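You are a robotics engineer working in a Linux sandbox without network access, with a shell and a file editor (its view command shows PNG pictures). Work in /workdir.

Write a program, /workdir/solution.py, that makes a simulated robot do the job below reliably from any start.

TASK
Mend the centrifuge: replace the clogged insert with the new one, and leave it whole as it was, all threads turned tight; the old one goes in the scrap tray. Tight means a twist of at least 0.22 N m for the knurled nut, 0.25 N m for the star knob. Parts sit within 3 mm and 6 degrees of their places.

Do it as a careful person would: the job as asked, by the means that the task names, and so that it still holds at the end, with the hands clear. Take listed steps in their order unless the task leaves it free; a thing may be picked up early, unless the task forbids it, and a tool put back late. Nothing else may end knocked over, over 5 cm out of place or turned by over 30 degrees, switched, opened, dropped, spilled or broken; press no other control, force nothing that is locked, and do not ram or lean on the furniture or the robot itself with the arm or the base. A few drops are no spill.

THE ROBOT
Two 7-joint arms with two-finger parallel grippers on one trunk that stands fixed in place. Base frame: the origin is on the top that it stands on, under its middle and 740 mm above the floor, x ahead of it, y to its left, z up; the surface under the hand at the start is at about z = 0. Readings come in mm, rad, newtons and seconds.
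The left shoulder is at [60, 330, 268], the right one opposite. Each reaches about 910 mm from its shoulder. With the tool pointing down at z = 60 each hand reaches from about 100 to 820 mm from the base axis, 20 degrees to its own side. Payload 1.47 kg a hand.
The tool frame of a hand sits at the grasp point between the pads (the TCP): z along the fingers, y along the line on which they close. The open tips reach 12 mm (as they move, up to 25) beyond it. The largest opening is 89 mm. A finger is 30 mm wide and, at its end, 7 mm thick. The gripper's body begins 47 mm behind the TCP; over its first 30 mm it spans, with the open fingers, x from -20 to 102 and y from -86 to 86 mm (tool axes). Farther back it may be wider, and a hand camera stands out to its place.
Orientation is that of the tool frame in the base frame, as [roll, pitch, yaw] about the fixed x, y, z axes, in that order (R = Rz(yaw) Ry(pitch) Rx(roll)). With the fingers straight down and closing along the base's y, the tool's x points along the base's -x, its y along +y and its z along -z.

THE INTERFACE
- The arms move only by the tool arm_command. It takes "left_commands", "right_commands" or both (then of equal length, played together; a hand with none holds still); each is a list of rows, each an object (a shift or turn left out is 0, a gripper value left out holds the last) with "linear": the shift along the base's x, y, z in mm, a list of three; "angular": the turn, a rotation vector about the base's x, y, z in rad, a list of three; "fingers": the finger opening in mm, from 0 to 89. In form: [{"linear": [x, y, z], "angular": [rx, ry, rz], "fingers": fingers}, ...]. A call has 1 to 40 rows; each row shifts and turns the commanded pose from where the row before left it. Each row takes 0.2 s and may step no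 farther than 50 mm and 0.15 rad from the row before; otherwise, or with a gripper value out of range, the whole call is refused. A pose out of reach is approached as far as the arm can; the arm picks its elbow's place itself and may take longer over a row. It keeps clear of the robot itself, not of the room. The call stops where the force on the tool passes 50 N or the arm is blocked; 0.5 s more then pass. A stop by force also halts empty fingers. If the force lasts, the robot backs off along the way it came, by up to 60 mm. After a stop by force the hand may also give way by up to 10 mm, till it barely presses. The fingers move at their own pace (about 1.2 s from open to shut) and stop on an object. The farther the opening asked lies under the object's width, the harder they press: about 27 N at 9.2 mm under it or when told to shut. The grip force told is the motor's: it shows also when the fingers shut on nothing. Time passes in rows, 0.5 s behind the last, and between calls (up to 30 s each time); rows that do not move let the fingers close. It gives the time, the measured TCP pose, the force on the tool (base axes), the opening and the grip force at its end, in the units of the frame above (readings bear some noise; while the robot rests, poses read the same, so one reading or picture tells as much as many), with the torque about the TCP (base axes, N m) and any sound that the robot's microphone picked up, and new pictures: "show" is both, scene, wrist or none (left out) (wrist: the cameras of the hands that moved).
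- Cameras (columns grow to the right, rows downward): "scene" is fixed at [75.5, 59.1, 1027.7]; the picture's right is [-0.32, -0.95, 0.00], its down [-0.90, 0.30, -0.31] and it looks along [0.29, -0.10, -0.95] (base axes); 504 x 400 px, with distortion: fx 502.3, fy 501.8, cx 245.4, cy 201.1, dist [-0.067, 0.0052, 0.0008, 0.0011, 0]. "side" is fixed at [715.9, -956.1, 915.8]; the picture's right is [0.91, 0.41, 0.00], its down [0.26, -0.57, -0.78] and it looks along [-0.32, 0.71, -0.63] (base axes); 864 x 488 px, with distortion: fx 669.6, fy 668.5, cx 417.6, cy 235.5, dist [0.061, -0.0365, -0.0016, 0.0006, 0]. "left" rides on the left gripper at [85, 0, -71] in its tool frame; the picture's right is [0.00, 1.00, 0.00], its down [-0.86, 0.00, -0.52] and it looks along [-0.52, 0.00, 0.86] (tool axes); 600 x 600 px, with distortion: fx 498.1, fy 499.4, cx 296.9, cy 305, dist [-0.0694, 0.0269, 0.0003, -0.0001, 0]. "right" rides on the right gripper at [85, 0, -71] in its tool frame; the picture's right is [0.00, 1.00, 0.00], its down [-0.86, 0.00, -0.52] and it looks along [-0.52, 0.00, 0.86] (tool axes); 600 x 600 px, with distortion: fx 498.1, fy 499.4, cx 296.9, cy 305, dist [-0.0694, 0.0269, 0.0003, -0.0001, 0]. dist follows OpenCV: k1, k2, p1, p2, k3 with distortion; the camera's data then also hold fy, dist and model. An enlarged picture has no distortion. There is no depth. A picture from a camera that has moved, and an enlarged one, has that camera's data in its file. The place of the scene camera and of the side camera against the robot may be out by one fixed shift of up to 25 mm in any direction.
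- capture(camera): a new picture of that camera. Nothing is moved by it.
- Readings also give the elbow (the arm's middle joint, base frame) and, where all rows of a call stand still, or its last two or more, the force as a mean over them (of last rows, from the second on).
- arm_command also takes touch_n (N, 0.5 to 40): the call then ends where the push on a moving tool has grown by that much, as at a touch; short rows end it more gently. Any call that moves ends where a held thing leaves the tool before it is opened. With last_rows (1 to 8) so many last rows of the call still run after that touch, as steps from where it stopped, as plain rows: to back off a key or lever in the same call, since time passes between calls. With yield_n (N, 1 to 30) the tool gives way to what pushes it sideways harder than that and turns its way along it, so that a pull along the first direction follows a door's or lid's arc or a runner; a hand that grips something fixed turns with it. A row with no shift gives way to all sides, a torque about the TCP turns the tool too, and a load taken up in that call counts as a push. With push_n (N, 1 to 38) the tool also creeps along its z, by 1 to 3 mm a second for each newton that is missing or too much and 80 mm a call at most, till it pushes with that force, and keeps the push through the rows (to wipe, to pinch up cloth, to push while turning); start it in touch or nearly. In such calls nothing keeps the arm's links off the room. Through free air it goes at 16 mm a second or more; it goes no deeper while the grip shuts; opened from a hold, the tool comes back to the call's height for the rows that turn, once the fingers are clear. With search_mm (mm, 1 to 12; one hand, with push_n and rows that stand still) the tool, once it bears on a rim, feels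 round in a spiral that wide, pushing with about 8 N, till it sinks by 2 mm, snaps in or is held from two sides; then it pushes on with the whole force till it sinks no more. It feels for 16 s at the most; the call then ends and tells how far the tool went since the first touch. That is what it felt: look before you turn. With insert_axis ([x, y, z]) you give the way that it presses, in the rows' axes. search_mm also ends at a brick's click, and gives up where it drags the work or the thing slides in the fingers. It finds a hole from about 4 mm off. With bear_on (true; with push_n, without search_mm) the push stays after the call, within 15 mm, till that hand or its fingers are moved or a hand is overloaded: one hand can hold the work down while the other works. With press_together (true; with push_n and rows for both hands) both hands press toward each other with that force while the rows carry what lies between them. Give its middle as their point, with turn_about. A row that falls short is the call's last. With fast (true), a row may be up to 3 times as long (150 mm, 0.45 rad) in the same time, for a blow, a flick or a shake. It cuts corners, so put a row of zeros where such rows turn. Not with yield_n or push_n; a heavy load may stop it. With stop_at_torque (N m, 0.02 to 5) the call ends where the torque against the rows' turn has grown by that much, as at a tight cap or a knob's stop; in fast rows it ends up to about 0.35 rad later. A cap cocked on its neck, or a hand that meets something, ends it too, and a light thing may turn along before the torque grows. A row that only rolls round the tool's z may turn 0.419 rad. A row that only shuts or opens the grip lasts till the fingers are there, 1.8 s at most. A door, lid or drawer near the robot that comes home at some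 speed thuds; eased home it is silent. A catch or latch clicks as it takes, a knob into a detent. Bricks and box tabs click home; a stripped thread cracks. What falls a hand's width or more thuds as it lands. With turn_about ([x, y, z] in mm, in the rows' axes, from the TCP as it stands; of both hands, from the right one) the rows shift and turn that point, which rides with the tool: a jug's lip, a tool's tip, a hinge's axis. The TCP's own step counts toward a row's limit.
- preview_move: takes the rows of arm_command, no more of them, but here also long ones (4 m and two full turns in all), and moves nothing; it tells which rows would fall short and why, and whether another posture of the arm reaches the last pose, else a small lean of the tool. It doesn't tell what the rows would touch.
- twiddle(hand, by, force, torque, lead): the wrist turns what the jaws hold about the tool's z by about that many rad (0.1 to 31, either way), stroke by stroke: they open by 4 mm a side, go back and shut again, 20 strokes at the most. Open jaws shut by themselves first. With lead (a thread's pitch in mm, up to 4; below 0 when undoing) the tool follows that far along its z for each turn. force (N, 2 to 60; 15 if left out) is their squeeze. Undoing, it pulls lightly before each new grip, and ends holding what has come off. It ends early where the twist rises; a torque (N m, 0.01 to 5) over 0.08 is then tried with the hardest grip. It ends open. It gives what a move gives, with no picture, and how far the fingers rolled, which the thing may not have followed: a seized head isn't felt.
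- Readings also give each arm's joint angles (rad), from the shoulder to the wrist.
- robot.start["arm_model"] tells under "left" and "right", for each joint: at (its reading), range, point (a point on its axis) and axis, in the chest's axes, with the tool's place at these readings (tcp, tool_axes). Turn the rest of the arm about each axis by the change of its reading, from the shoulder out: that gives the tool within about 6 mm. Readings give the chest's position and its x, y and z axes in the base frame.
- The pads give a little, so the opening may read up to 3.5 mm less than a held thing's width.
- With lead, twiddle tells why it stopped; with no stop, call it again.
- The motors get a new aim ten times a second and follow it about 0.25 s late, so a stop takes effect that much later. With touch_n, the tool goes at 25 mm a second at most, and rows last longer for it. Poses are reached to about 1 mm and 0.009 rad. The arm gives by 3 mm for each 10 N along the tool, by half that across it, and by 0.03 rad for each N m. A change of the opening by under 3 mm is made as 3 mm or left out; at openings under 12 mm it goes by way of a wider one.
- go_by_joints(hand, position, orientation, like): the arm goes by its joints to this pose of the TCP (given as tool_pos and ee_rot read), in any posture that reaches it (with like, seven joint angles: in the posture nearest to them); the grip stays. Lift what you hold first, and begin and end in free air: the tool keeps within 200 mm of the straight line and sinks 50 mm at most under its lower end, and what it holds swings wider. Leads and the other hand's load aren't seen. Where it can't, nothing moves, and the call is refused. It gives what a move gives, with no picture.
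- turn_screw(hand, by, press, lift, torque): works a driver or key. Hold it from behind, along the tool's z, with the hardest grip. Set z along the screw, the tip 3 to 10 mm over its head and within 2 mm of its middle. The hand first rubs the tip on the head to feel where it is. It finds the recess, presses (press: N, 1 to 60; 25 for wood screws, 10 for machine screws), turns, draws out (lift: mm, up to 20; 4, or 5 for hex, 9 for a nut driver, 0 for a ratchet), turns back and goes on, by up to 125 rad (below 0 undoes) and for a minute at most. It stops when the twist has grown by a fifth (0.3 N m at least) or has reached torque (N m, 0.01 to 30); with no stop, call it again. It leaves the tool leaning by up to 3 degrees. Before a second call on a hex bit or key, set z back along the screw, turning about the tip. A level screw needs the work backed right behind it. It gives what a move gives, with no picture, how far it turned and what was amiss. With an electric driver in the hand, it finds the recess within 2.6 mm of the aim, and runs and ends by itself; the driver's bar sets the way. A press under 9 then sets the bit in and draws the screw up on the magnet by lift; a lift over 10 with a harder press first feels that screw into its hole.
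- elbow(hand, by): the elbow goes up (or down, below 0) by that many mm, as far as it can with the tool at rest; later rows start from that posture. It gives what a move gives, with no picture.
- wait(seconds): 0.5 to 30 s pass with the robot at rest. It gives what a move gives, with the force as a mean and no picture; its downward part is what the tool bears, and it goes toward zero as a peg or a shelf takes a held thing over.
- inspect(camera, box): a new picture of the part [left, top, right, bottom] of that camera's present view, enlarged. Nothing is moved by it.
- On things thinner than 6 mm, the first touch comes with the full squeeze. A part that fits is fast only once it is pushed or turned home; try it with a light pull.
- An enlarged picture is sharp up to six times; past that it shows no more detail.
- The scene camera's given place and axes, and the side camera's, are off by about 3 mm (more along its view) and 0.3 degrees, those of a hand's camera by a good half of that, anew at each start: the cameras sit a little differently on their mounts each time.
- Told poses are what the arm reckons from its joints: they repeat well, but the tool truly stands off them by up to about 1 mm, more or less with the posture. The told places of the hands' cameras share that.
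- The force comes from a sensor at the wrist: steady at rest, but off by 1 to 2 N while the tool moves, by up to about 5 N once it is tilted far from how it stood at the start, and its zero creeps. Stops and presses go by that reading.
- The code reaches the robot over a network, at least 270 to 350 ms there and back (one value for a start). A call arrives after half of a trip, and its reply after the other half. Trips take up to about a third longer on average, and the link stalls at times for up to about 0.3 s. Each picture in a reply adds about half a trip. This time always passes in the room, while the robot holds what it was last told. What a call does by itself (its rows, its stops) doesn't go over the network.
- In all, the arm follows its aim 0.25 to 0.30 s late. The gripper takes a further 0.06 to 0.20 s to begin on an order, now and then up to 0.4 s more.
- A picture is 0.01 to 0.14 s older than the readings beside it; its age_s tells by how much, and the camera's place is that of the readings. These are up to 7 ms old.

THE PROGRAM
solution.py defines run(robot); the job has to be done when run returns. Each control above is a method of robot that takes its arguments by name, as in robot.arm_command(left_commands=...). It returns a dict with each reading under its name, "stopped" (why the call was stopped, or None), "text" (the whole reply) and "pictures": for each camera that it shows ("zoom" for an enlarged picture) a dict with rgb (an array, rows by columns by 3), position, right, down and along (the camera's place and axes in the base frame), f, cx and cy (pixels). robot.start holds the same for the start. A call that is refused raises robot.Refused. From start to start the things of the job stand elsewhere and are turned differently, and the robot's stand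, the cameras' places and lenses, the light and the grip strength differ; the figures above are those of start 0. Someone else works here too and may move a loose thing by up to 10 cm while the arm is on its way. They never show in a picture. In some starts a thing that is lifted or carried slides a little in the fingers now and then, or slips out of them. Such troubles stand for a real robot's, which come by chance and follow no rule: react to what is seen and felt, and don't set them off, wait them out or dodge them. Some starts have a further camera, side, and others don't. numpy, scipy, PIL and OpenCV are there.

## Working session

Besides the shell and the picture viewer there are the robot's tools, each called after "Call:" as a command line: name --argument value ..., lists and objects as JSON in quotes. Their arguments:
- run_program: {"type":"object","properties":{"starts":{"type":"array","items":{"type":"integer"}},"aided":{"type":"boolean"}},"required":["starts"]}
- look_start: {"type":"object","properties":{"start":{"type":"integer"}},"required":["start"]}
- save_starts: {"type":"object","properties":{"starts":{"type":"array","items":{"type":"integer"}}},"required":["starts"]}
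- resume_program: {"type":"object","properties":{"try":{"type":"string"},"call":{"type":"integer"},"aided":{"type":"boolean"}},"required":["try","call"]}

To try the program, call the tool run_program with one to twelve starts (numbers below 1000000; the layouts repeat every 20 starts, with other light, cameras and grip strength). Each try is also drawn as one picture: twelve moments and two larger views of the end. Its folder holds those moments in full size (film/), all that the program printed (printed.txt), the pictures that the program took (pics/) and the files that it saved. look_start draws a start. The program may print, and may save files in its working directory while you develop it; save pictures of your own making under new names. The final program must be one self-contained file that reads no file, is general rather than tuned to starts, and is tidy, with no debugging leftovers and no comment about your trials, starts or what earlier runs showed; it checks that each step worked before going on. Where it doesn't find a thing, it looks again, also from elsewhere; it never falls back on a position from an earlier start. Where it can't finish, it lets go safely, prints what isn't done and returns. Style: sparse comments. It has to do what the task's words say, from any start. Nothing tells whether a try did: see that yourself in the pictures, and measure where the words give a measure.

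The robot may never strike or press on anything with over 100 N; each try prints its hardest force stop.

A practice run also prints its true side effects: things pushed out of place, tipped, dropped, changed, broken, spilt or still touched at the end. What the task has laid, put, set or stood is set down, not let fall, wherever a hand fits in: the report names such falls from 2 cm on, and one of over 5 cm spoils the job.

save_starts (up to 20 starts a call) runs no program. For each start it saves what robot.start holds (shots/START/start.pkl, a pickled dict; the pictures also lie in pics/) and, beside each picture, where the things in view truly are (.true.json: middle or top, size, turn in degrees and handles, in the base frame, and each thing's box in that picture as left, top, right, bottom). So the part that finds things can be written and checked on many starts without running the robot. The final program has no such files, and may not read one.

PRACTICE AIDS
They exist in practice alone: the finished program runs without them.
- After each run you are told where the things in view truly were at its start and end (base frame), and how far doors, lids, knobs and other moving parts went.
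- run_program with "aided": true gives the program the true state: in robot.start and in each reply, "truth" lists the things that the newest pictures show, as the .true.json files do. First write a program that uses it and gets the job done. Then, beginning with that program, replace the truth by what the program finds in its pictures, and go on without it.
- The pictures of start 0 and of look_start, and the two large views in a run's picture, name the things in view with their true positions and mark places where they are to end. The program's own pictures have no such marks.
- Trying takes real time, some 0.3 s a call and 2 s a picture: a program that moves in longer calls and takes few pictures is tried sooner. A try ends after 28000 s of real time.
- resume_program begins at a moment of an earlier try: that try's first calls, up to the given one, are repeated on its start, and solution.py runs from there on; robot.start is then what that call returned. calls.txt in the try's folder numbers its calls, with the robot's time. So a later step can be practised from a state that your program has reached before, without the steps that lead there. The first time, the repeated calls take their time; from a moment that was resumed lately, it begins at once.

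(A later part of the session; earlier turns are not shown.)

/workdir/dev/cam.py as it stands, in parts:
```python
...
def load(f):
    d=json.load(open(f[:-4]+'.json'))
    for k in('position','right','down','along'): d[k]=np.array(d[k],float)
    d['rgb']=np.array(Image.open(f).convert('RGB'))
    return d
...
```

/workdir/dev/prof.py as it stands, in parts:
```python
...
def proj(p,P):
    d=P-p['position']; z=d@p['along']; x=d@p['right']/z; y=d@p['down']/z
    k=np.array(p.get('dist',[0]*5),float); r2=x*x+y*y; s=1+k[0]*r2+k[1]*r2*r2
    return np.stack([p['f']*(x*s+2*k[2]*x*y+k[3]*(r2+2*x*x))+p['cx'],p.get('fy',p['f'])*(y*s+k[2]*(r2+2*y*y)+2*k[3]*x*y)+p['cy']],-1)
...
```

View /workdir/pics/a.png

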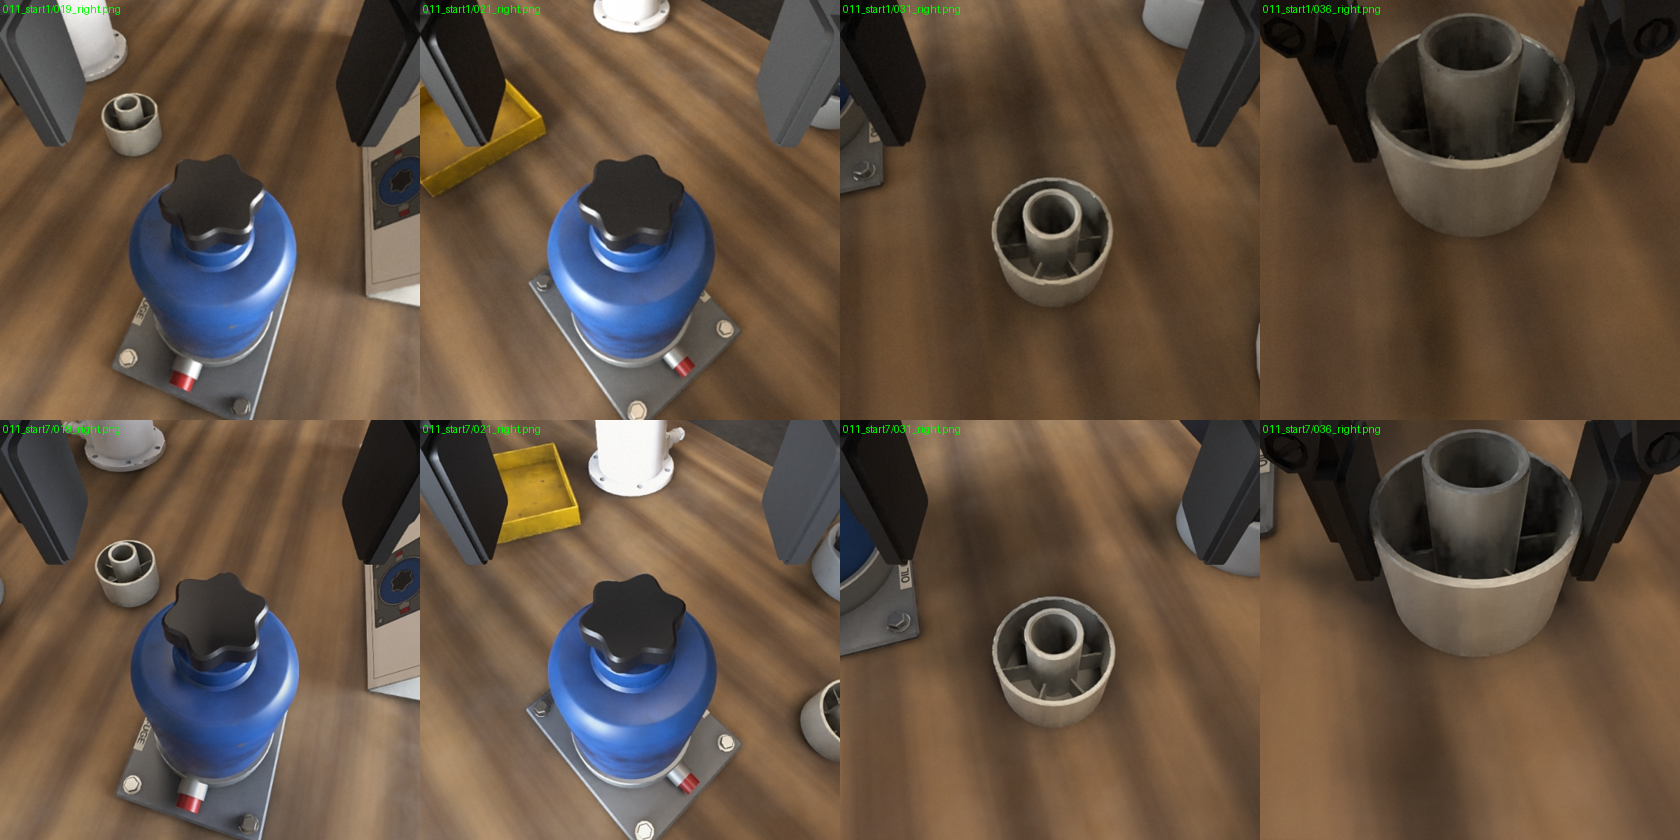

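```bash
mkdir -p /workdir/src && cd /workdir/src && cat > a_vision.py <<'E'
"""Strips the oil centrifuge, swaps its clogged insert for the new one and builds it up again."""
from dataclasses import dataclass, replace

import cv2
import numpy as np
from scipy.spatial.transform import Rotation

UP = np.array([0.0, 0.0, 1.0])


def unit(v):
    return v / np.maximum(np.linalg.norm(v, axis=-1, keepdims=True), 1e-9)


def at(xy, z):
    return np.array([xy[0], xy[1], z], float)


def gap(a, b):
    return float(np.hypot(a[0] - b[0], a[1] - b[1]))


def spin(degrees):
    return Rotation.from_euler("z", degrees, degrees=True).as_matrix()


def finger_reach(opening):
    """How far the fingertips stand beyond the TCP."""
    return np.sqrt(55.0 ** 2 - (35.465 - (89 - opening) / 2) ** 2) - 30.04


# ---------------------------------------------------------------- shapes

class Lathe:
    """A turned part, given by its section: (radius, height) corners, anticlockwise."""

    def __init__(self, section):
        self.section = np.array(section, float)
        self.sides = np.roll(self.section, -1, axis=0) - self.section
        self.normals = unit(self.sides[:, ::-1] * [1, -1])
        self.radius, self.height = self.section.max(axis=0)
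        grid = np.zeros((int(self.height * 4) + 12, int(self.radius * 4) + 12), np.uint8)
        cv2.fillPoly(grid, [np.int32(np.round(self.section * 4)) + [0, 4]], 1)
        self.grid = cv2.erode(grid, np.ones((5, 5), np.uint8))

    def hides(self, points, eye):
        steps = np.arange(1.0, 2 * self.radius + self.height, 1.0)[:, None]
        way = points[:, None] + steps * unit(eye - points)[:, None]
        row = np.clip(way[..., 2] * 4 + 4.5, 0, self.grid.shape[0] - 1).astype(int)
        col = np.clip(np.hypot(way[..., 0], way[..., 1]) * 4 + 0.5, 0, self.grid.shape[1] - 1).astype(int)
        return self.grid[row, col].any(axis=1)

    def edges(self, eye, step):
        """Points and tangents of the outline and the creases that show from eye."""
        far, bearing = max(np.hypot(eye[0], eye[1]), 1e-6), np.arctan2(eye[1], eye[0])
        points, tangents = [], []
        for i, (r, z) in enumerate(self.section):
            before, after, side = self.normals[i - 1], self.normals[i], self.sides[i]
            if before[0] * after[1] - before[1] * after[0] > 0 and r > 1:
                a = np.linspace(0, 2 * np.pi, int(2 * np.pi * r / step) + 6, endpoint=False)
                first, second = [n[0] * (far * np.cos(a) - r) + n[1] * (eye[2] - z) > 0 for n in (before, after)]
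                a = a[first | second if before @ after < 0.6 else first != second] + bearing
                points.append(np.c_[r * np.cos(a), r * np.sin(a), np.full(len(a), z)])
                tangents.append(np.c_[-np.sin(a), np.cos(a), 0 * a])
            level = (after[0] * r + after[1] * (z - eye[2])) / (after[0] * far) if after[0] > 0.05 else 2
            if abs(level) < 1:
                for a in bearing + np.arccos(level) * np.array([1, -1]):
                    out = np.array([[np.cos(a), np.sin(a), 0], UP])
                    run = side @ out
                    count = int(np.linalg.norm(np.cross(run, unit(eye - [r, z] @ out))) / step + 0.5)
                    points.append([r, z] @ out + (np.arange(count)[:, None] + 0.5) / max(count, 1) * run)
                    tangents.append(np.tile(unit(run), (count, 1)))
        points, tangents = np.vstack(points), np.vstack(tangents)
        shown = ~self.hides(points, eye)
        return points[shown], tangents[shown]

    def skin(self, eye, step):
        """Points on the faces that are turned to eye."""
        points = []
        for corner, side, normal in zip(self.section, self.sides, self.normals):
            count = int(np.linalg.norm(side) / step + 0.7)
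            for r, z in corner + (np.arange(count)[:, None] + 0.5) / max(count, 1) * side:
                a = np.linspace(0, 2 * np.pi, int(2 * np.pi * r / step) + 1, endpoint=False)
                ring = np.c_[r * np.cos(a), r * np.sin(a), np.full(len(a), z)]
                facing = np.c_[normal[0] * np.cos(a), normal[0] * np.sin(a), np.full(len(a), normal[1])]
                points.append(ring[(facing * unit(eye - ring)).sum(axis=1) > 0.3])
        points = np.vstack(points)
        return points[~self.hides(points, eye)]


class Star(Lathe):
    """The knob: six lobes on a hub."""

    def __init__(self):
        super().__init__([(5, 0), (14.5, 0), (14.5, 9), (20, 9), (20, 22), (0, 22), (0, 16), (5, 16)])
        self.radius = 24.5

    def edges(self, eye, step):
        a = np.linspace(0, 2 * np.pi, 6 * int(28 / step + 1), endpoint=False)
        rim = (22.0 + 2.1 * np.cos(6 * a))[:, None] * np.c_[np.cos(a), np.sin(a), 0 * a]
        along = unit(np.roll(rim, -1, axis=0) - np.roll(rim, 1, axis=0))
        facing = (np.cross(along, UP) * unit(eye - rim)).sum(axis=1) > 0.15
        near, far = (21.6, 9.4) if eye[2] > 15 else (9.4, 21.6)
        points, tangents = super().edges(eye, step)
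        hub = np.hypot(points[:, 0], points[:, 1]) < 15
        hub &= ~self.hides(points * [0.8, 0.8, 1] - 0.0, eye) | (eye[2] < 9) | (points[:, 2] < 1)
        return (np.vstack([rim + near * UP, rim[facing] + far * UP, points[hub]]),
                np.vstack([along, along[facing], tangents[hub]]))


class Tray:
    half, height, floor = 75.0, 30.0, 4.0
    radius = half * 2 ** 0.5

    def edges(self, eye, step):
        s = np.arange(-self.half + step, self.half - step / 2, 2 * step)
        points, tangents = [], []
        for turn in map(spin, (0, 90, 180, 270)):
            outside = eye @ turn[:, 0] > self.half
            for x, z in ((self.half, 0) if outside else (self.half, self.height), (self.half - 3, self.height)):
                points.append(np.c_[np.full(len(s), x), s, np.full(len(s), z)] @ turn.T)
                tangents.append(np.tile(turn[:, 1], (len(s), 1)))
        return np.vstack(points), np.vstack(tangents)


KNOB = Star()
COVER = Lathe([(46, 0), (48, 0), (48, 108), (47.2, 113), (44.8, 118), (40.5, 122), (23, 125), (21, 127),
               (21, 141), (6.5, 141), (6.5, 120), (38, 117), (46, 105)])
COLLAR = Lathe([(7.2, 0), (14.5, 0), (14.5, 12), (7.2, 12)])
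NUT = Lathe([(11, 0), (18.5, 0), (18.5, 13), (11, 13)])
BOWL = Lathe([(34.5, 0), (36.5, 0), (36.5, 62), (35.5, 67), (32.5, 71.5), (28, 74), (20, 75), (18, 77),
              (18, 84), (11.5, 84), (11.5, 70), (28, 70), (34.5, 61)])
CONE = Lathe([(28, 0), (30, 0), (30, 1.5), (15, 13), (15, 22), (12, 22), (12, 11)])
INSERT = Lathe([(11.5, 0), (32, 0), (32, 40), (30, 40), (30, 3), (14.2, 3), (14.2, 54), (11.5, 54)])
SPINDLE = Lathe([(0, 40), (10.7, 40), (10.7, 133), (9.7, 135), (6, 135), (6, 183), (4.8, 185), (0, 185)])
TRAY = Tray()


# ---------------------------------------------------------------- pictures

@dataclass
class Pose:
    foot: np.ndarray
    axes: np.ndarray
    support: float = 0.0

    @property
    def lean(self):
        return float(np.degrees(np.arccos(np.clip(self.axes[2, 2], -1, 1))))

    @property
    def yaw(self):
        return float(np.degrees(np.arctan2(self.axes[1, 0], self.axes[0, 0])))

    def place(self, points):
        return self.foot + points @ self.axes.T

    def own(self, points):
        return (points - self.foot) @ self.axes


def upright(foot, yaw=0.0):
    return Pose(np.array(foot, float), spin(yaw))


class View:
    """A picture of a hand camera. mount is the camera's shift from its told place, in tool axes."""
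    BINS = 12

    def __init__(self, picture, tcp, tool, opening, mount):
        self.rgb = np.asarray(picture["rgb"])
        self.size = np.array(self.rgb.shape[1::-1])
        u, _, v = np.linalg.svd(np.array([picture[k] for k in ("right", "down", "along")], float))
        self.axes = u @ v
        self.told = np.array(picture["position"], float)
        self.focal = np.array([picture["f"], picture.get("fy", picture["f"])], float)
        self.centre = np.array([picture["cx"], picture["cy"]], float)
        self.dist = np.array(picture.get("dist", np.zeros(5)), float)
        self.tcp, self.tool, self.opening, self.mount = tcp, tool, opening, mount
        self.smooth = cv2.GaussianBlur(np.sqrt(self.rgb.astype(np.float32) / 255), (0, 0), 0.8)
        self.covered = self.finger_mask()
        self.oriented = None

    @property
    def eye(self):
        return self.told + self.tool @ self.mount

    def project(self, points):
        local = (points - self.eye) @ self.axes.T
        depth = np.maximum(local[..., 2], 1e-3)
        x, y = np.clip(local[..., 0] / depth, -1.5, 1.5), np.clip(local[..., 1] / depth, -1.5, 1.5)
        k1, k2, p1, p2, _ = self.dist
        r2 = x * x + y * y
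        scale = 1 + r2 * (k1 + k2 * r2)
        bent = np.stack([x * scale + 2 * p1 * x * y + p2 * (r2 + 2 * x * x),
                         y * scale + 2 * p2 * x * y + p1 * (r2 + 2 * y * y)], axis=-1)
        return bent * self.focal + self.centre

    def on_level(self, pixels, z):
        matrix = np.array([[self.focal[0], 0, self.centre[0]], [0, self.focal[1], self.centre[1]], [0, 0, 1]])
        flat = cv2.undistortPoints(np.array(pixels, float).reshape(-1, 1, 2), matrix, self.dist).reshape(-1, 2)
        rays = np.c_[flat, np.ones(len(flat))] @ self.axes
        return self.eye + rays * ((z - self.eye[2]) / np.minimum(rays[:, 2:], -0.05))

    def outline_mask(self, points, grow=0):
        mask = np.zeros(self.rgb.shape[:2], np.uint8)
        hull = cv2.convexHull(np.int32(np.round(self.project(points))))
        cv2.fillConvexPoly(mask, hull, 1)
        if grow:
            cv2.polylines(mask, [hull], True, 1, 2 * grow)
        return mask > 0

    def finger_mask(self):
        mask = np.zeros(self.rgb.shape[:2], bool)
        inner, tip = self.opening / 2, finger_reach(self.opening)
        profile = [(inner, tip), (inner + 9, tip), (inner + 16, tip - 32), (inner + 34, tip - 40),
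                   (inner + 40, -60), (inner, -60)]
        for side in (1, -1):
            corners = np.array([(x, side * y, z) for y, z in profile for x in (-15, 15)])
            mask |= self.outline_mask(self.tcp + corners @ self.tool.T, 2)
        return mask

    def lookup(self, points, border=3):
        """Pixel rows and columns of points, and which of them are in sight."""
        pixels = self.project(points)
        inside = ((pixels > border) & (pixels < self.size - 1 - border)).all(axis=-1)
        col, row = np.moveaxis(np.clip(pixels + 0.5, 0, self.size - 1).astype(np.int32), -1, 0)
        return row, col, inside & ~self.covered[row, col]

    def edge_maps(self):
        """Edge strength, 0 to 1, for each direction of the edge's normal."""
        if self.oriented is None:
            gx, gy = [cv2.Sobel(self.smooth, cv2.CV_32F, *d, scale=1 / 8) for d in ((1, 0), (0, 1))]
            xx, xy, yy = [cv2.GaussianBlur((a * b).mean(axis=2), (0, 0), 1.0) for a, b in ((gx, gx), (gx, gy), (gy, gy))]
            maps = []
            for a in np.arange(self.BINS) * np.pi / self.BINS:
                c, s = np.cos(a), np.sin(a)
                across = np.sqrt(np.maximum(xx * c * c + 2 * xy * c * s + yy * s * s, 0))
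                along = np.sqrt(np.maximum(xx * s * s - 2 * xy * c * s + yy * c * c, 0))
                strength = np.maximum(across - 1.5 * along, 0) ** 2
                maps.append(np.float32(strength / (strength + 0.006 ** 2)))
            self.oriented = np.array(maps)
        return self.oriented

    def edges_of(self, shape, pose, spacing):
        """A shape's edge points in the room and their normals in the picture, about spacing pixels apart."""
        eye = pose.own(self.eye)
        step = spacing * np.linalg.norm(eye - shape.height / 2 * UP) / self.focal[0]
        points, tangents = shape.edges(eye, max(step, 0.7))
        points = pose.place(points)
        run = unit(self.project(points + 0.1 * tangents @ pose.axes.T) - self.project(points))
        return points, run[:, ::-1] * [1, -1]

    def nearest_edges(self, pixels, normals, span):
        """Distance along each normal to the best edge within span pixels, and that edge's strength."""
        offsets = np.arange(-span - 1, span + 1.01, 0.5)
        line = pixels[:, None] + offsets[:, None] * normals[:, None]
        tangents = (normals[:, ::-1] * [1, -1])[:, None]
        profile = sum(cv2.remap(self.smooth, np.float32(line + t * tangents), None, cv2.INTER_CUBIC,
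                                borderMode=cv2.BORDER_REPLICATE) for t in (-2, -1, 0, 1, 2)) / 5
        slope = np.sqrt(((profile[:, 2:] - profile[:, :-2]) ** 2).mean(axis=2))
        left, middle, right = slope[:, :-2], slope[:, 1:-1], slope[:, 2:]
        offsets = offsets[2:-2]
        peaks = np.sqrt(middle) * ((middle >= left) & (middle >= right)) * np.exp(-(offsets / span) ** 2)
        best = np.arange(len(pixels)), peaks.argmax(axis=1)
        bend = np.minimum(left[best] - 2 * middle[best] + right[best], -1e-9)
        strength = (middle[best] * (peaks[best] > 0)) ** 2
        fine = np.clip(0.25 * (left[best] - right[best]) / bend, -0.25, 0.25)
        return offsets[best[1]] + fine, strength / (strength + 0.006 ** 2)


def support(view, shape, pose):
    """How well a shape's edges show in the picture, 0 to 1, and the share of them that is in sight."""
    points, normals = view.edges_of(shape, pose, 4)
    seen = view.lookup(points)[2]
    if seen.sum() < 8:
        return 0.0, 0.0
    miss, strength = view.nearest_edges(view.project(points[seen]), normals[seen], 4)
    scale = 1.2 + 0.3 * view.focal[0] / np.linalg.norm(points.mean(axis=0) - view.eye)
    return float((strength * np.exp(-0.5 * (miss / scale) ** 2)).mean()), float(seen.mean())


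def sweep(view, shape, pose, reach, count=1):
    """The best places for a shape that is shifted level by up to reach, as (score, pose)."""
    maps = view.edge_maps()
    pixel = np.linalg.norm(pose.place(shape.height / 2 * UP) - view.eye) / view.focal[0]
    step, tile = 2.0 * pixel, min(reach, 60 * pixel) + 1e-3
    s = np.arange(-tile, tile, step)
    shifts = np.array([(x, y, 0) for x in s for y in s], np.float32)
    tiles = 2 * tile * np.arange(-np.ceil(reach / tile / 2 - 0.5), np.ceil(reach / tile / 2 - 0.5) + 1)
    found = []
    for x in tiles:
        for y in tiles:
            base = replace(pose, foot=pose.foot + [x, y, 0])
            if np.hypot(x, y) > reach + tile or np.abs(view.project(base.foot) - view.centre).max() > view.size[0]:
                continue
            points, normals = view.edges_of(shape, base, max(4.0, shape.radius / pixel / 8))
            bins = np.int32(np.round(np.arctan2(normals[:, 1], normals[:, 0]) * view.BINS / np.pi)) % view.BINS
            row, col, seen = view.lookup(points + shifts[:, None])
            score = np.where(seen, maps[bins, row, col], 0.15).mean(axis=1)
            score[np.hypot(shifts[:, 0] + x, shifts[:, 1] + y) > reach + step] = 0
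            for _ in range(min(count, 3)):
                i = score.argmax()
                found.append((float(score[i]), replace(base, foot=base.foot + shifts[i])))
                score[np.linalg.norm(shifts - shifts[i], axis=1) < 6 * step] = 0
    return sorted(found, key=lambda f: -f[0])[:count]


def residuals(view, shape, pose, span):
    """Edge misses in pixels, their weights, and their change with a shift and a turn of the shape."""
    points, normals = view.edges_of(shape, pose, 4)
    seen = view.lookup(points)[2]
    points, normals = points[seen], normals[seen]
    if not len(points):
        return np.zeros(0), np.zeros(0), np.zeros((0, 6))
    pixels = view.project(points)
    miss, strength = view.nearest_edges(pixels, normals, span)
    shift = np.stack([((view.project(points + 0.1 * e) - pixels) * normals).sum(axis=1) / 0.1 for e in np.eye(3)], 1)
    turn = np.cross(points - pose.place(shape.height / 2 * UP), shift)
    return miss, strength / (1 + (miss / (0.4 * span)) ** 2), np.c_[shift, turn]


def refine(views, shape, pose, free="xy", spans=(8, 6, 4, 4, 3, 3, 3)):
    """Fits a shape to the edges in the views. free: shifts x, y, z and turns a, b, c about those axes."""
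    columns = ["xyzabc".index(k) for k in free]
    for span in spans:
        miss, weight, change = map(np.concatenate, zip(*[residuals(v, shape, pose, span) for v in views]))
        change = change[:, columns]
        damping = np.array([1, 1, 1, 400, 400, 400.0])[columns]
        move = np.zeros(6)
        move[columns] = np.linalg.solve(change.T @ (change * weight[:, None]) + np.diag(damping),
                                        change.T @ (weight * miss))
        middle = pose.place(shape.height / 2 * UP) + move[:3]
        axes = Rotation.from_rotvec(move[3:]).as_matrix() @ pose.axes
        pose = Pose(middle - axes[:, 2] * shape.height / 2, axes)
    marks = np.array([support(v, shape, pose) for v in views])
    share = marks[:, 1].sum()
    return replace(pose, support=float(marks.prod(axis=1).sum() / max(share, 0.6)))
E
cat > /workdir/dev/vt.py <<'E'
import sys,json,glob,numpy as np,cv2
sys.path.insert(0,'/workdir/src')
from a_vision import *
from PIL import Image
# camera axes in tool frame
def view(f,opening=89,mount=None):
    if not f.startswith('/'): f='/workdir/runs/'+f
    d=json.load(open(f[:-4]+'.json')); d['rgb']=np.array(Image.open(f).convert('RGB'))
    A=np.array([d['right'],d['down'],d['along']])
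    c,s=0.8565,0.5162
    B=np.array([[0,1,0],[-c,0,-s],[-s,0,c]])
    tool=A.T@B; u,_,v=np.linalg.svd(tool); tool=u@v
    tcp=np.array(d['position'])-tool@np.array([85,0,-71.])
    v=View(d,tcp,tool,opening,np.zeros(3) if mount is None else mount); v.name=f.replace('/workdir/runs/','').replace('/pics','')
    return v
def draw(v,items,size=420,crop=True,pad=25,mask=False):
    im=np.uint8(255*(v.rgb/255)**0.7)
    if mask: im[v.covered]=im[v.covered]*0.6+np.array([80,0,0])
    px=[v.project(v.edges_of(s,p,5)[0]) for s,p in items]
    if crop and px:
        a=np.clip(np.vstack(px),0,600); c=(a.min(0)+a.max(0))/2; h=(a.max(0)-a.min(0)).max()/2+pad
    else: c=np.array([300,300.]); h=300
    k=size/2/h; M=np.array([[-k,0,size/2+k*c[0]],[0,-k,size/2+k*c[1]]])
    out=cv2.warpAffine(im,M,(size,size),flags=cv2.INTER_CUBIC)
    for a in px:
        for q in a@M[:,:2].T+M[:,2]: cv2.circle(out,tuple(np.int32(q*16)),14,(0,255,0),-1,cv2.LINE_AA,4)
    cv2.putText(out,v.name[-26:],(2,12),0,0.4,(255,255,0))
    return out
def sheet(ims,n,f='/workdir/pics/a.png'):
    ims=list(ims)
    while len(ims)%n: ims.append(np.zeros_like(ims[0]))
    Image.fromarray(np.vstack([np.hstack(ims[i:i+n]) for i in range(0,len(ims),n)])).save(f)
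E
cd /workdir/dev && cat > t1.py <<'E'
from vt import *
import time
for f in sorted(glob.glob('/workdir/runs/00[5-9]_start0/pics/*right.png')+glob.glob('/workdir/runs/010_start0/pics/*right.png')):
    v=view(f); print(v.name[:3],v.name[-13:-10],np.round(v.tcp).astype(int),'t%d'%np.degrees(np.arcsin(-v.tool[2,0])),end=' | ')
E
python3 t1.py
```

```text
005 024 [370 -49 201] t0 | 005 036 [ 429 -200  104] t0 | 005 039 [369 -49 240] t0 | 006 047 [370 -50 182] t0 | 006 058 [ 214 -120  213] t0 | 006 062 [370 -49 220] t0 | 006 068 [370 -49 162] t0 | 006 076 [ 499 -169   87] t0 | 006 081 [369 -49 221] t0 | 007 082 [369 -50 221] t0 | 007 090 [370 -49 151] t0 | 007 098 [369 -50 152] t0 | 007 106 [370 -49 153] t0 | 007 113 [370 -49 155] t0 | 007 121 [370 -50 157] t0 | 007 129 [370 -49 157] t0 | 007 136 [370 -50 159] t0 | 007 144 [370 -49 162] t0 | 007 152 [ 479 -259   88] t0 | 007 156 [369 -50 220] t0 | 007 160 [369 -51 142] t0 | 007 171 [229  11 164] t0 | 007 176 [370 -50 220] t0 | 008 177 [370 -50 220] t0 | 008 190 [ 368 -129  201] t39 | 008 192 [ 370 -109  140] t40 | 008 195 [ 370 -110   91] t39 | 009 178 [370 -50 220] t0 | 009 183 [ 370 -106  146] t45 | 009 185 [370 -57 126] t45 | 009 187 [370 -57 126] t45 | 009 189 [369 -57 241] t45 | 009 196 [ 455 -111   86] t45 | 009 200 [ 370 -105   96] t45 | 009 202 [370 -56  77] t45 | 009 204 [369 -56  77] t44 | 009 206 [370 -56 242] t45 | 009 222 [370 -55  79] t44 | 009 226 [ 454 -111   86] t44 | 009 232 [369 -57 241] t44 | 009 235 [369 -57 152] t44 | 009 241 [230  10 164] t0 | 009 247 [370 -50 306] t0 | 009 250 [369 -50 145] t0 | 009 254 [ 480 -260   86] t0 | 009 259 [370 -50 240] t0 | 009 262 [370 -49 158] t0 | 009 265 [370 -49 156] t0 | 010 328 [369 -49 195] t0 | 010 333 [ 500 -172   84] t0 | 010 338 [369 -51 223] t0 | 010 341 [372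 -51 209] t0 | 010 345 [370 -51 208] t0 | 010 349 [ 215 -121  213] t0 | 010 355 [370 -51 355] t0 | 010 359 [372 -51 209] t0 | 010 363 [370 -51 210] t0 | 010 367 [ 430 -203   87] t0 | 010 372 [370 -51 230] t0 | 010 376 [371 -50 209] t0 | 010 379 [370 -50 210] t0 | 010 382 [370 -48 205] t0 | 
```

```bash
cd /workdir/dev && cat > t1.py <<'E'
from vt import *
import time
C=(370,-50)
cases=[('003_start0/pics/011_right.png',89,KNOB,(*C,169)),('003_start0/pics/011_right.png',89,COVER,(*C,28)),
('010_start0/pics/372_right.png',46,KNOB,(*C,203)),('010_start0/pics/355_right.png',42,COVER,(*C,202)),
('006_start0/pics/062_right.png',89,COLLAR,(*C,135)),('010_start0/pics/338_right.png',29,COLLAR,(*C,197)),
('006_start0/pics/081_right.png',89,NUT,(*C,122)),('009_start0/pics/259_right.png',37,NUT,(*C,214)),
('007_start0/pics/156_right.png',89,BOWL,(*C,38)),('009_start0/pics/247_right.png',36,BOWL,(*C,202)),
('009_start0/pics/183_right.png',55,CONE,(*C,85)),('009_start0/pics/189_right.png',30,CONE,(*C,200)),
('009_start0/pics/226_right.png',55,CONE,(455,-60,0)),('009_start0/pics/200_right.png',89,INSERT,(*C,40)),('009_start0/pics/206_right.png',64,INSERT,(*C,205)),
('010_start0/pics/349_right.png',89,COVER,(216,-120,0))]
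ims=[]
for f,w,s,p in cases:
    v=view(f,w); t=time.time()
    best=max((sweep(v,s,upright(p,y),8)[0] for y in (range(0,60,10) if s is KNOB else [0])),key=lambda a:a[0])
    q=refine([v],s,best[1],'xyc' if s is KNOB else 'xy'); q3=refine([v],s,q,'xyzc' if s is KNOB else 'xyz')
    print(v.name,'%.2f'%best[0],np.round(q.foot-p,2),'%.2f'%q.support,np.round(q3.foot-p,2),'%.2f'%q3.support,'%.2fs'%(time.time()-t))
    ims.append(draw(v,[(s,q3)],400,mask=True))
sheet(ims,4)
E
python3 t1.py
```

```text
003_start0/011_right.png 0.43 [2.44 4.99 0.  ] 0.61 [1.7  2.93 1.72] 0.73 0.27s
003_start0/011_right.png 0.56 [1.52 1.66 0.  ] 0.71 [1.49 1.72 1.09] 0.73 0.22s
010_start0/372_right.png 0.51 [-0.06 -2.03  0.  ] 0.73 [ 1.02 -2.56 -1.18] 0.78 0.20s
010_start0/355_right.png 0.18 [-8.04 -2.11  0.  ] 0.42 [-7.86 -2.05 -0.41] 0.42 0.22s
006_start0/062_right.png 0.61 [1.85 1.26 0.  ] 0.85 [1.85 1.25 0.02] 0.84 0.12s
010_start0/338_right.png 0.78 [ 2.48 -2.41  0.  ] 0.97 [ 3.01 -2.38 -0.58] 0.97 0.13s
006_start0/081_right.png 0.55 [1.72 1.   0.  ] 0.82 [1.52 0.82 0.53] 0.81 0.12s
009_start0/259_right.png 0.72 [ 2.15 -0.78  0.  ] 0.84 [ 1.88 -0.8   0.34] 0.85 0.13s
007_start0/156_right.png 0.57 [1.36 0.44 0.  ] 0.75 [ 2.12  1.27 -2.25] 0.77 0.16s
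009_start0/247_right.png 0.47 [-0.44 -0.33  0.  ] 0.60 [ 2.04 -1.25 -3.73] 0.84 0.18s
009_start0/183_right.png 0.49 [0.46 7.25 0.  ] 0.67 [0.38 2.65 1.69] 0.77 0.14s
009_start0/189_right.png 0.52 [1.68 8.72 0.  ] 0.67 [1.3  5.56 1.09] 0.82 0.16s
009_start0/226_right.png 0.24 [ -3.2  -10.94   0.  ] 0.58 [ -3.27 -10.54  -0.47] 0.56 0.16s
009_start0/200_right.png 0.59 [0.95 6.84 0.  ] 0.65 [0.81 3.51 1.17] 0.86 0.20s
009_start0/206_right.png 0.50 [ 0.51 -2.33  0.  ] 0.77 [ 0.52 -2.01  0.14] 0.78 0.19s
010_start0/349_right.png 0.85 [ 1.67 -0.52  0.  ] 0.80 [ 1.42 -0.53  0.62] 0.81 0.20s
```

View /workdir/pics/a.png

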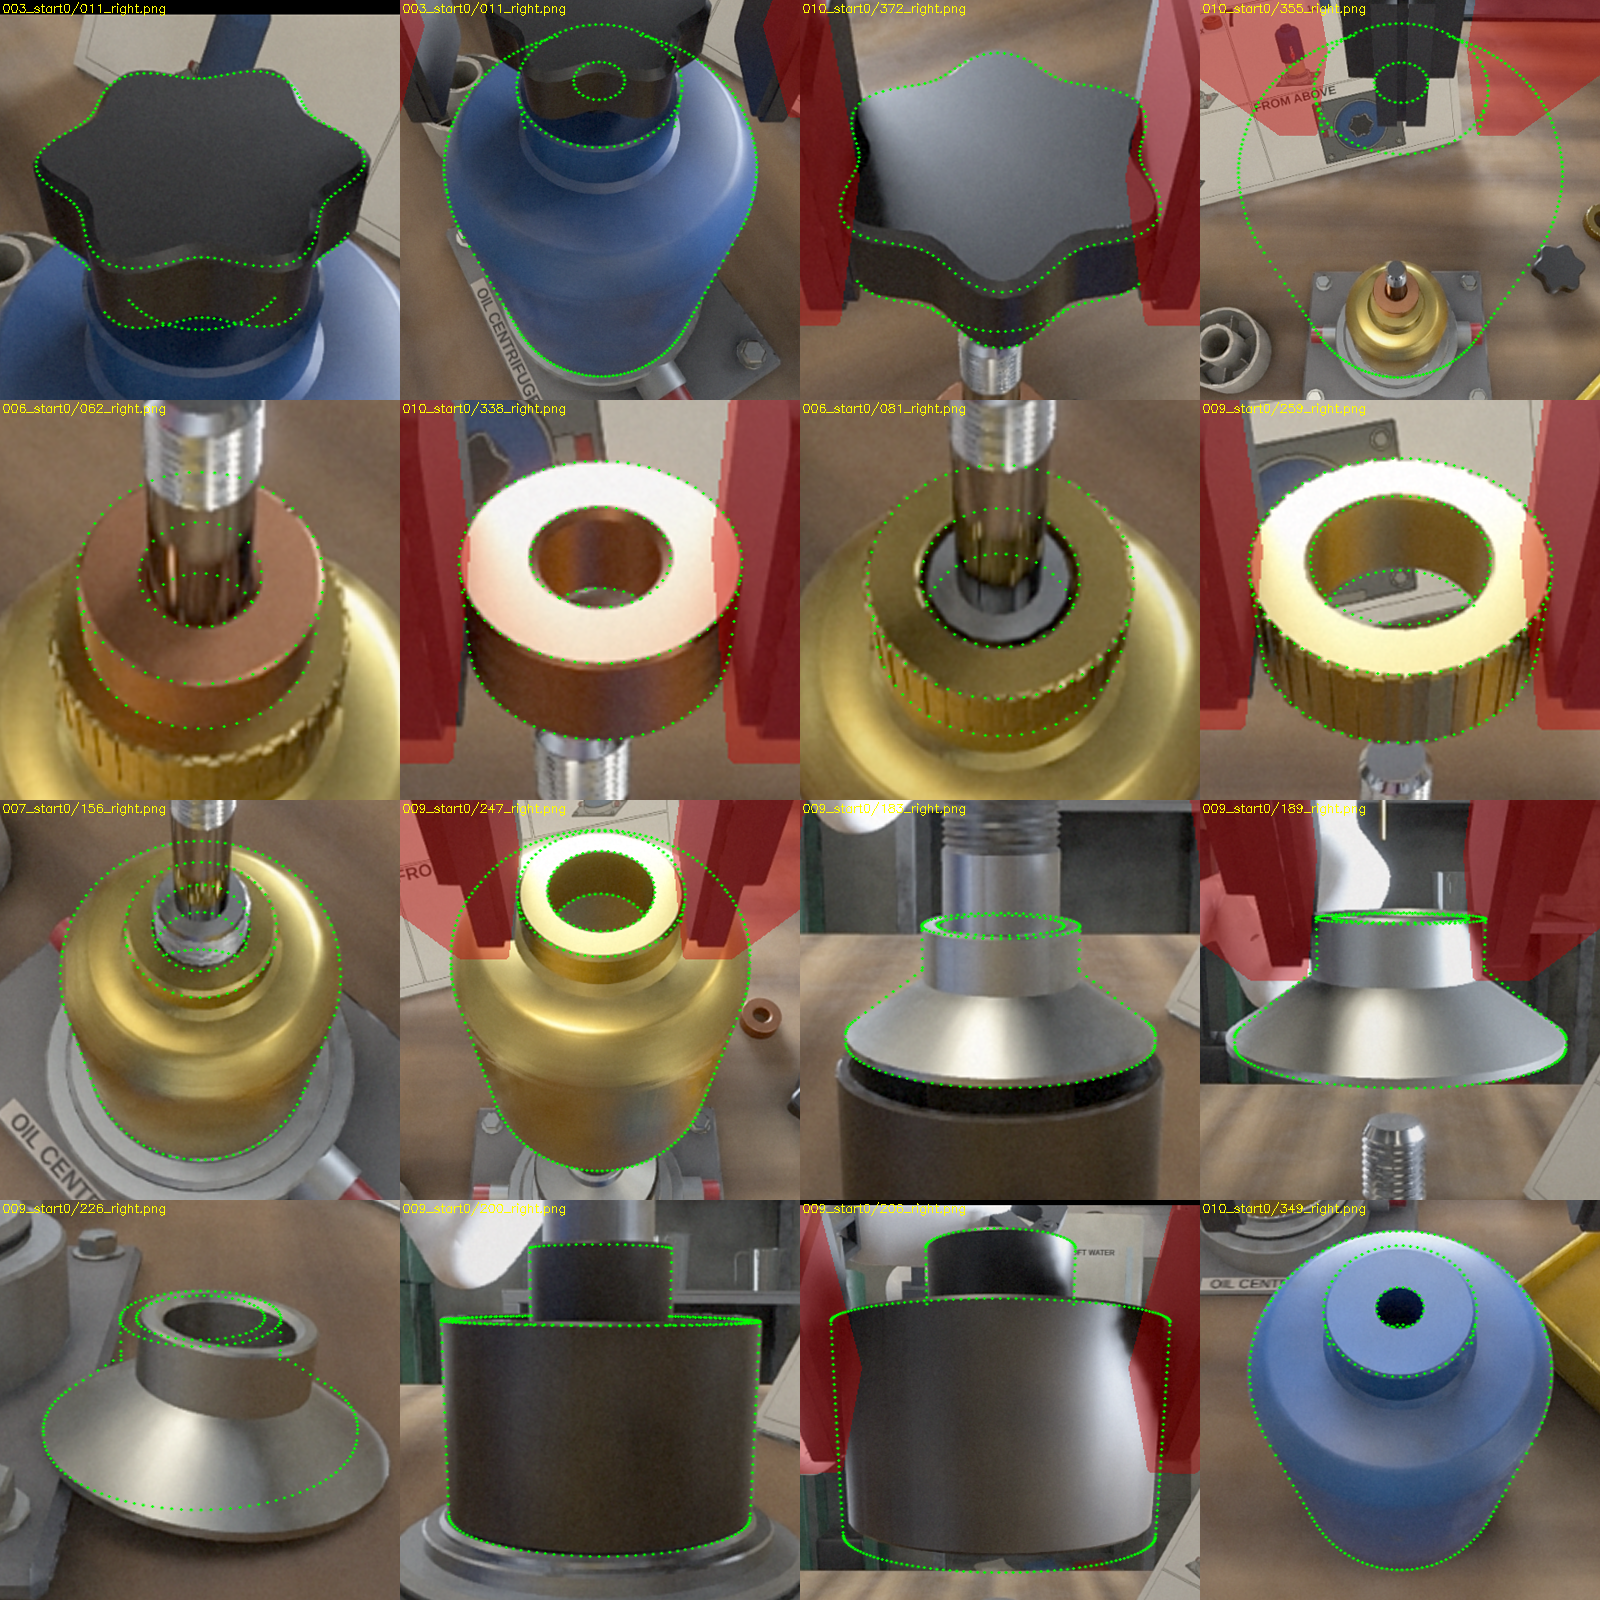

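```bash
cd /workdir/dev && cat > t2.py <<'E'
from vt import *
import a_vision as V
from scipy.optimize import minimize
# fit the knob's outline on the three-view sets (true pose known; mount fitted for each start)
CEN={1:(370,50),2:(320,100),3:(220,100),7:(320,-50),8:(370,-100),9:(370,0),13:(270,-50),15:(370,0),17:(270,0)}
def calib(views,items,yaw=True,spans=(10,8,6,4,4,3,3,3)):
    m=views[0].mount; m[:]=0
    xy=items[0][1].foot[:2].copy(); ang=items[0][1].yaw
    for span in spans:
        rows=[];b=[];w=[]
        for v in views:
            for s,p in items:
                miss,wt,ch=residuals(v,s,upright(at(xy,p.foot[2]),ang),span)
                rows.append(np.c_[-ch[:,:3]@v.tool,ch[:,:2],ch[:,5]*(s.__class__ is not Lathe)]);b.append(miss);w.append(wt)
        A=np.vstack(rows);b=np.concatenate(b);w=np.concatenate(w)
        d=np.linalg.solve(A.T@(A*w[:,None])+np.diag([2,2,2,1,1,400]),A.T@(w*b))
        m+=d[:3]; xy+=d[3:5]; ang+=np.degrees(d[5])
    return m.copy(),xy,ang
def getviews(s):
    fs=sorted(glob.glob('/workdir/runs/011_start%d/pics/*_right.png'%s))[1:]
    m=np.zeros(3); return [view(f,89,m) for f in fs[:7]]
if __name__=='__main__':
  for s,c in CEN.items():
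    vs=getviews(s)
    for items in ([(KNOB,upright((*c,169),-90))],[(COVER,upright((*c,28),-90))],[(KNOB,upright((*c,169),-90)),(COVER,upright((*c,28)))]):
        m,xy,ang=calib(vs[3:6]+[vs[1]],items)
        print(s,np.round(m,2),np.round(xy-c,2),'%.1f'%ang,end=' | ')
    print()
E
python3 t2.py
cat > t3.py <<'E'
from vt import *
def zoom(f,box,k):
    v=view(f); im=np.uint8(255*(v.rgb/255)**0.6)[::-1,::-1]
    x,y,w=box; return cv2.resize(im[y:y+w,x:x+w],(k,k),interpolation=cv2.INTER_CUBIC)
sheet([zoom('011_start1/pics/019_right.png',(210,200,190),530),zoom('011_start7/pics/010_right.png',(270,300,150),530),zoom('010_start0/pics/367_right.png',(220,200,170),530),
zoom('009_start0/pics/189_right.png',(140,100,330),530),zoom('009_start0/pics/206_right.png',(130,0,350),530),zoom('011_start7/pics/036_right.png',(130,0,350),530)],3)
E
python3 t3.py
```

```text
1 [ 2.12 -0.22 -2.45] [-0.37 -0.38] -90.0 | 1 [ 1.06 -0.23  0.43] [-0.16 -0.48] -90.0 | 1 [ 1.28 -0.26 -0.84] [-0.31 -0.39] -90.2 | 
2 [-1.14  1.06 -0.82] [1.21 0.38] -89.8 | 2 [-2.29  1.27  2.89] [1.87 0.42] -90.0 | 2 [-2.06  1.08  0.98] [1.34 0.38] -90.0 | 
3 [ 0.66  0.23 -2.56] [-0.03  0.42] -90.4 | 3 [-0.1   0.36  0.11] [-0.01  0.51] -90.0 | 3 [-0.04  0.3  -1.16] [-0.06  0.43] -90.2 | 
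7 [ 1.47  1.13 -1.08] [0.05 0.1 ] -90.0 | 7 [0.64 1.14 1.91] [ 0.25 -0.35] -90.0 | 7 [0.76 1.12 0.32] [ 0.09 -0.08] -90.0 | 
8 [ 0.43 -0.41 -3.78] [0.46 0.38] -90.0 | 8 [-0.18 -0.43 -0.67] [0.72 0.32] -90.0 | 8 [-0.21 -0.42 -2.47] [0.52 0.33] -90.0 | 
9 [ 0.03 -1.06 -0.5 ] [0.23 0.38] -90.1 | 9 [-1.01 -0.96  2.27] [0.34 0.46] -90.0 | 9 [-0.81 -1.    1.07] [0.24 0.43] -90.2 | 
13 [ 0.92 -0.9  -2.05] [0.81 0.22] -89.9 | 13 [ 0.47 -0.73  1.19] [ 0.89 -0.01] -90.0 | 13 [ 0.38 -0.81 -0.73] [0.77 0.1 ] -90.0 | 
15 [-1.05 -1.23 -0.55] [0.51 0.66] -89.9 | 15 [-1.81 -1.34  2.81] [0.72 0.66] -90.0 | 15 [-1.8  -1.23  0.95] [0.59 0.63] -90.0 | 
17 [-0.02  1.55 -0.16] [0.08 0.32] -89.8 | 17 [-0.3   1.62  2.58] [0.32 0.18] -90.0 | 17 [-0.37  1.55  0.68] [0.13 0.25] -89.9 | 
```

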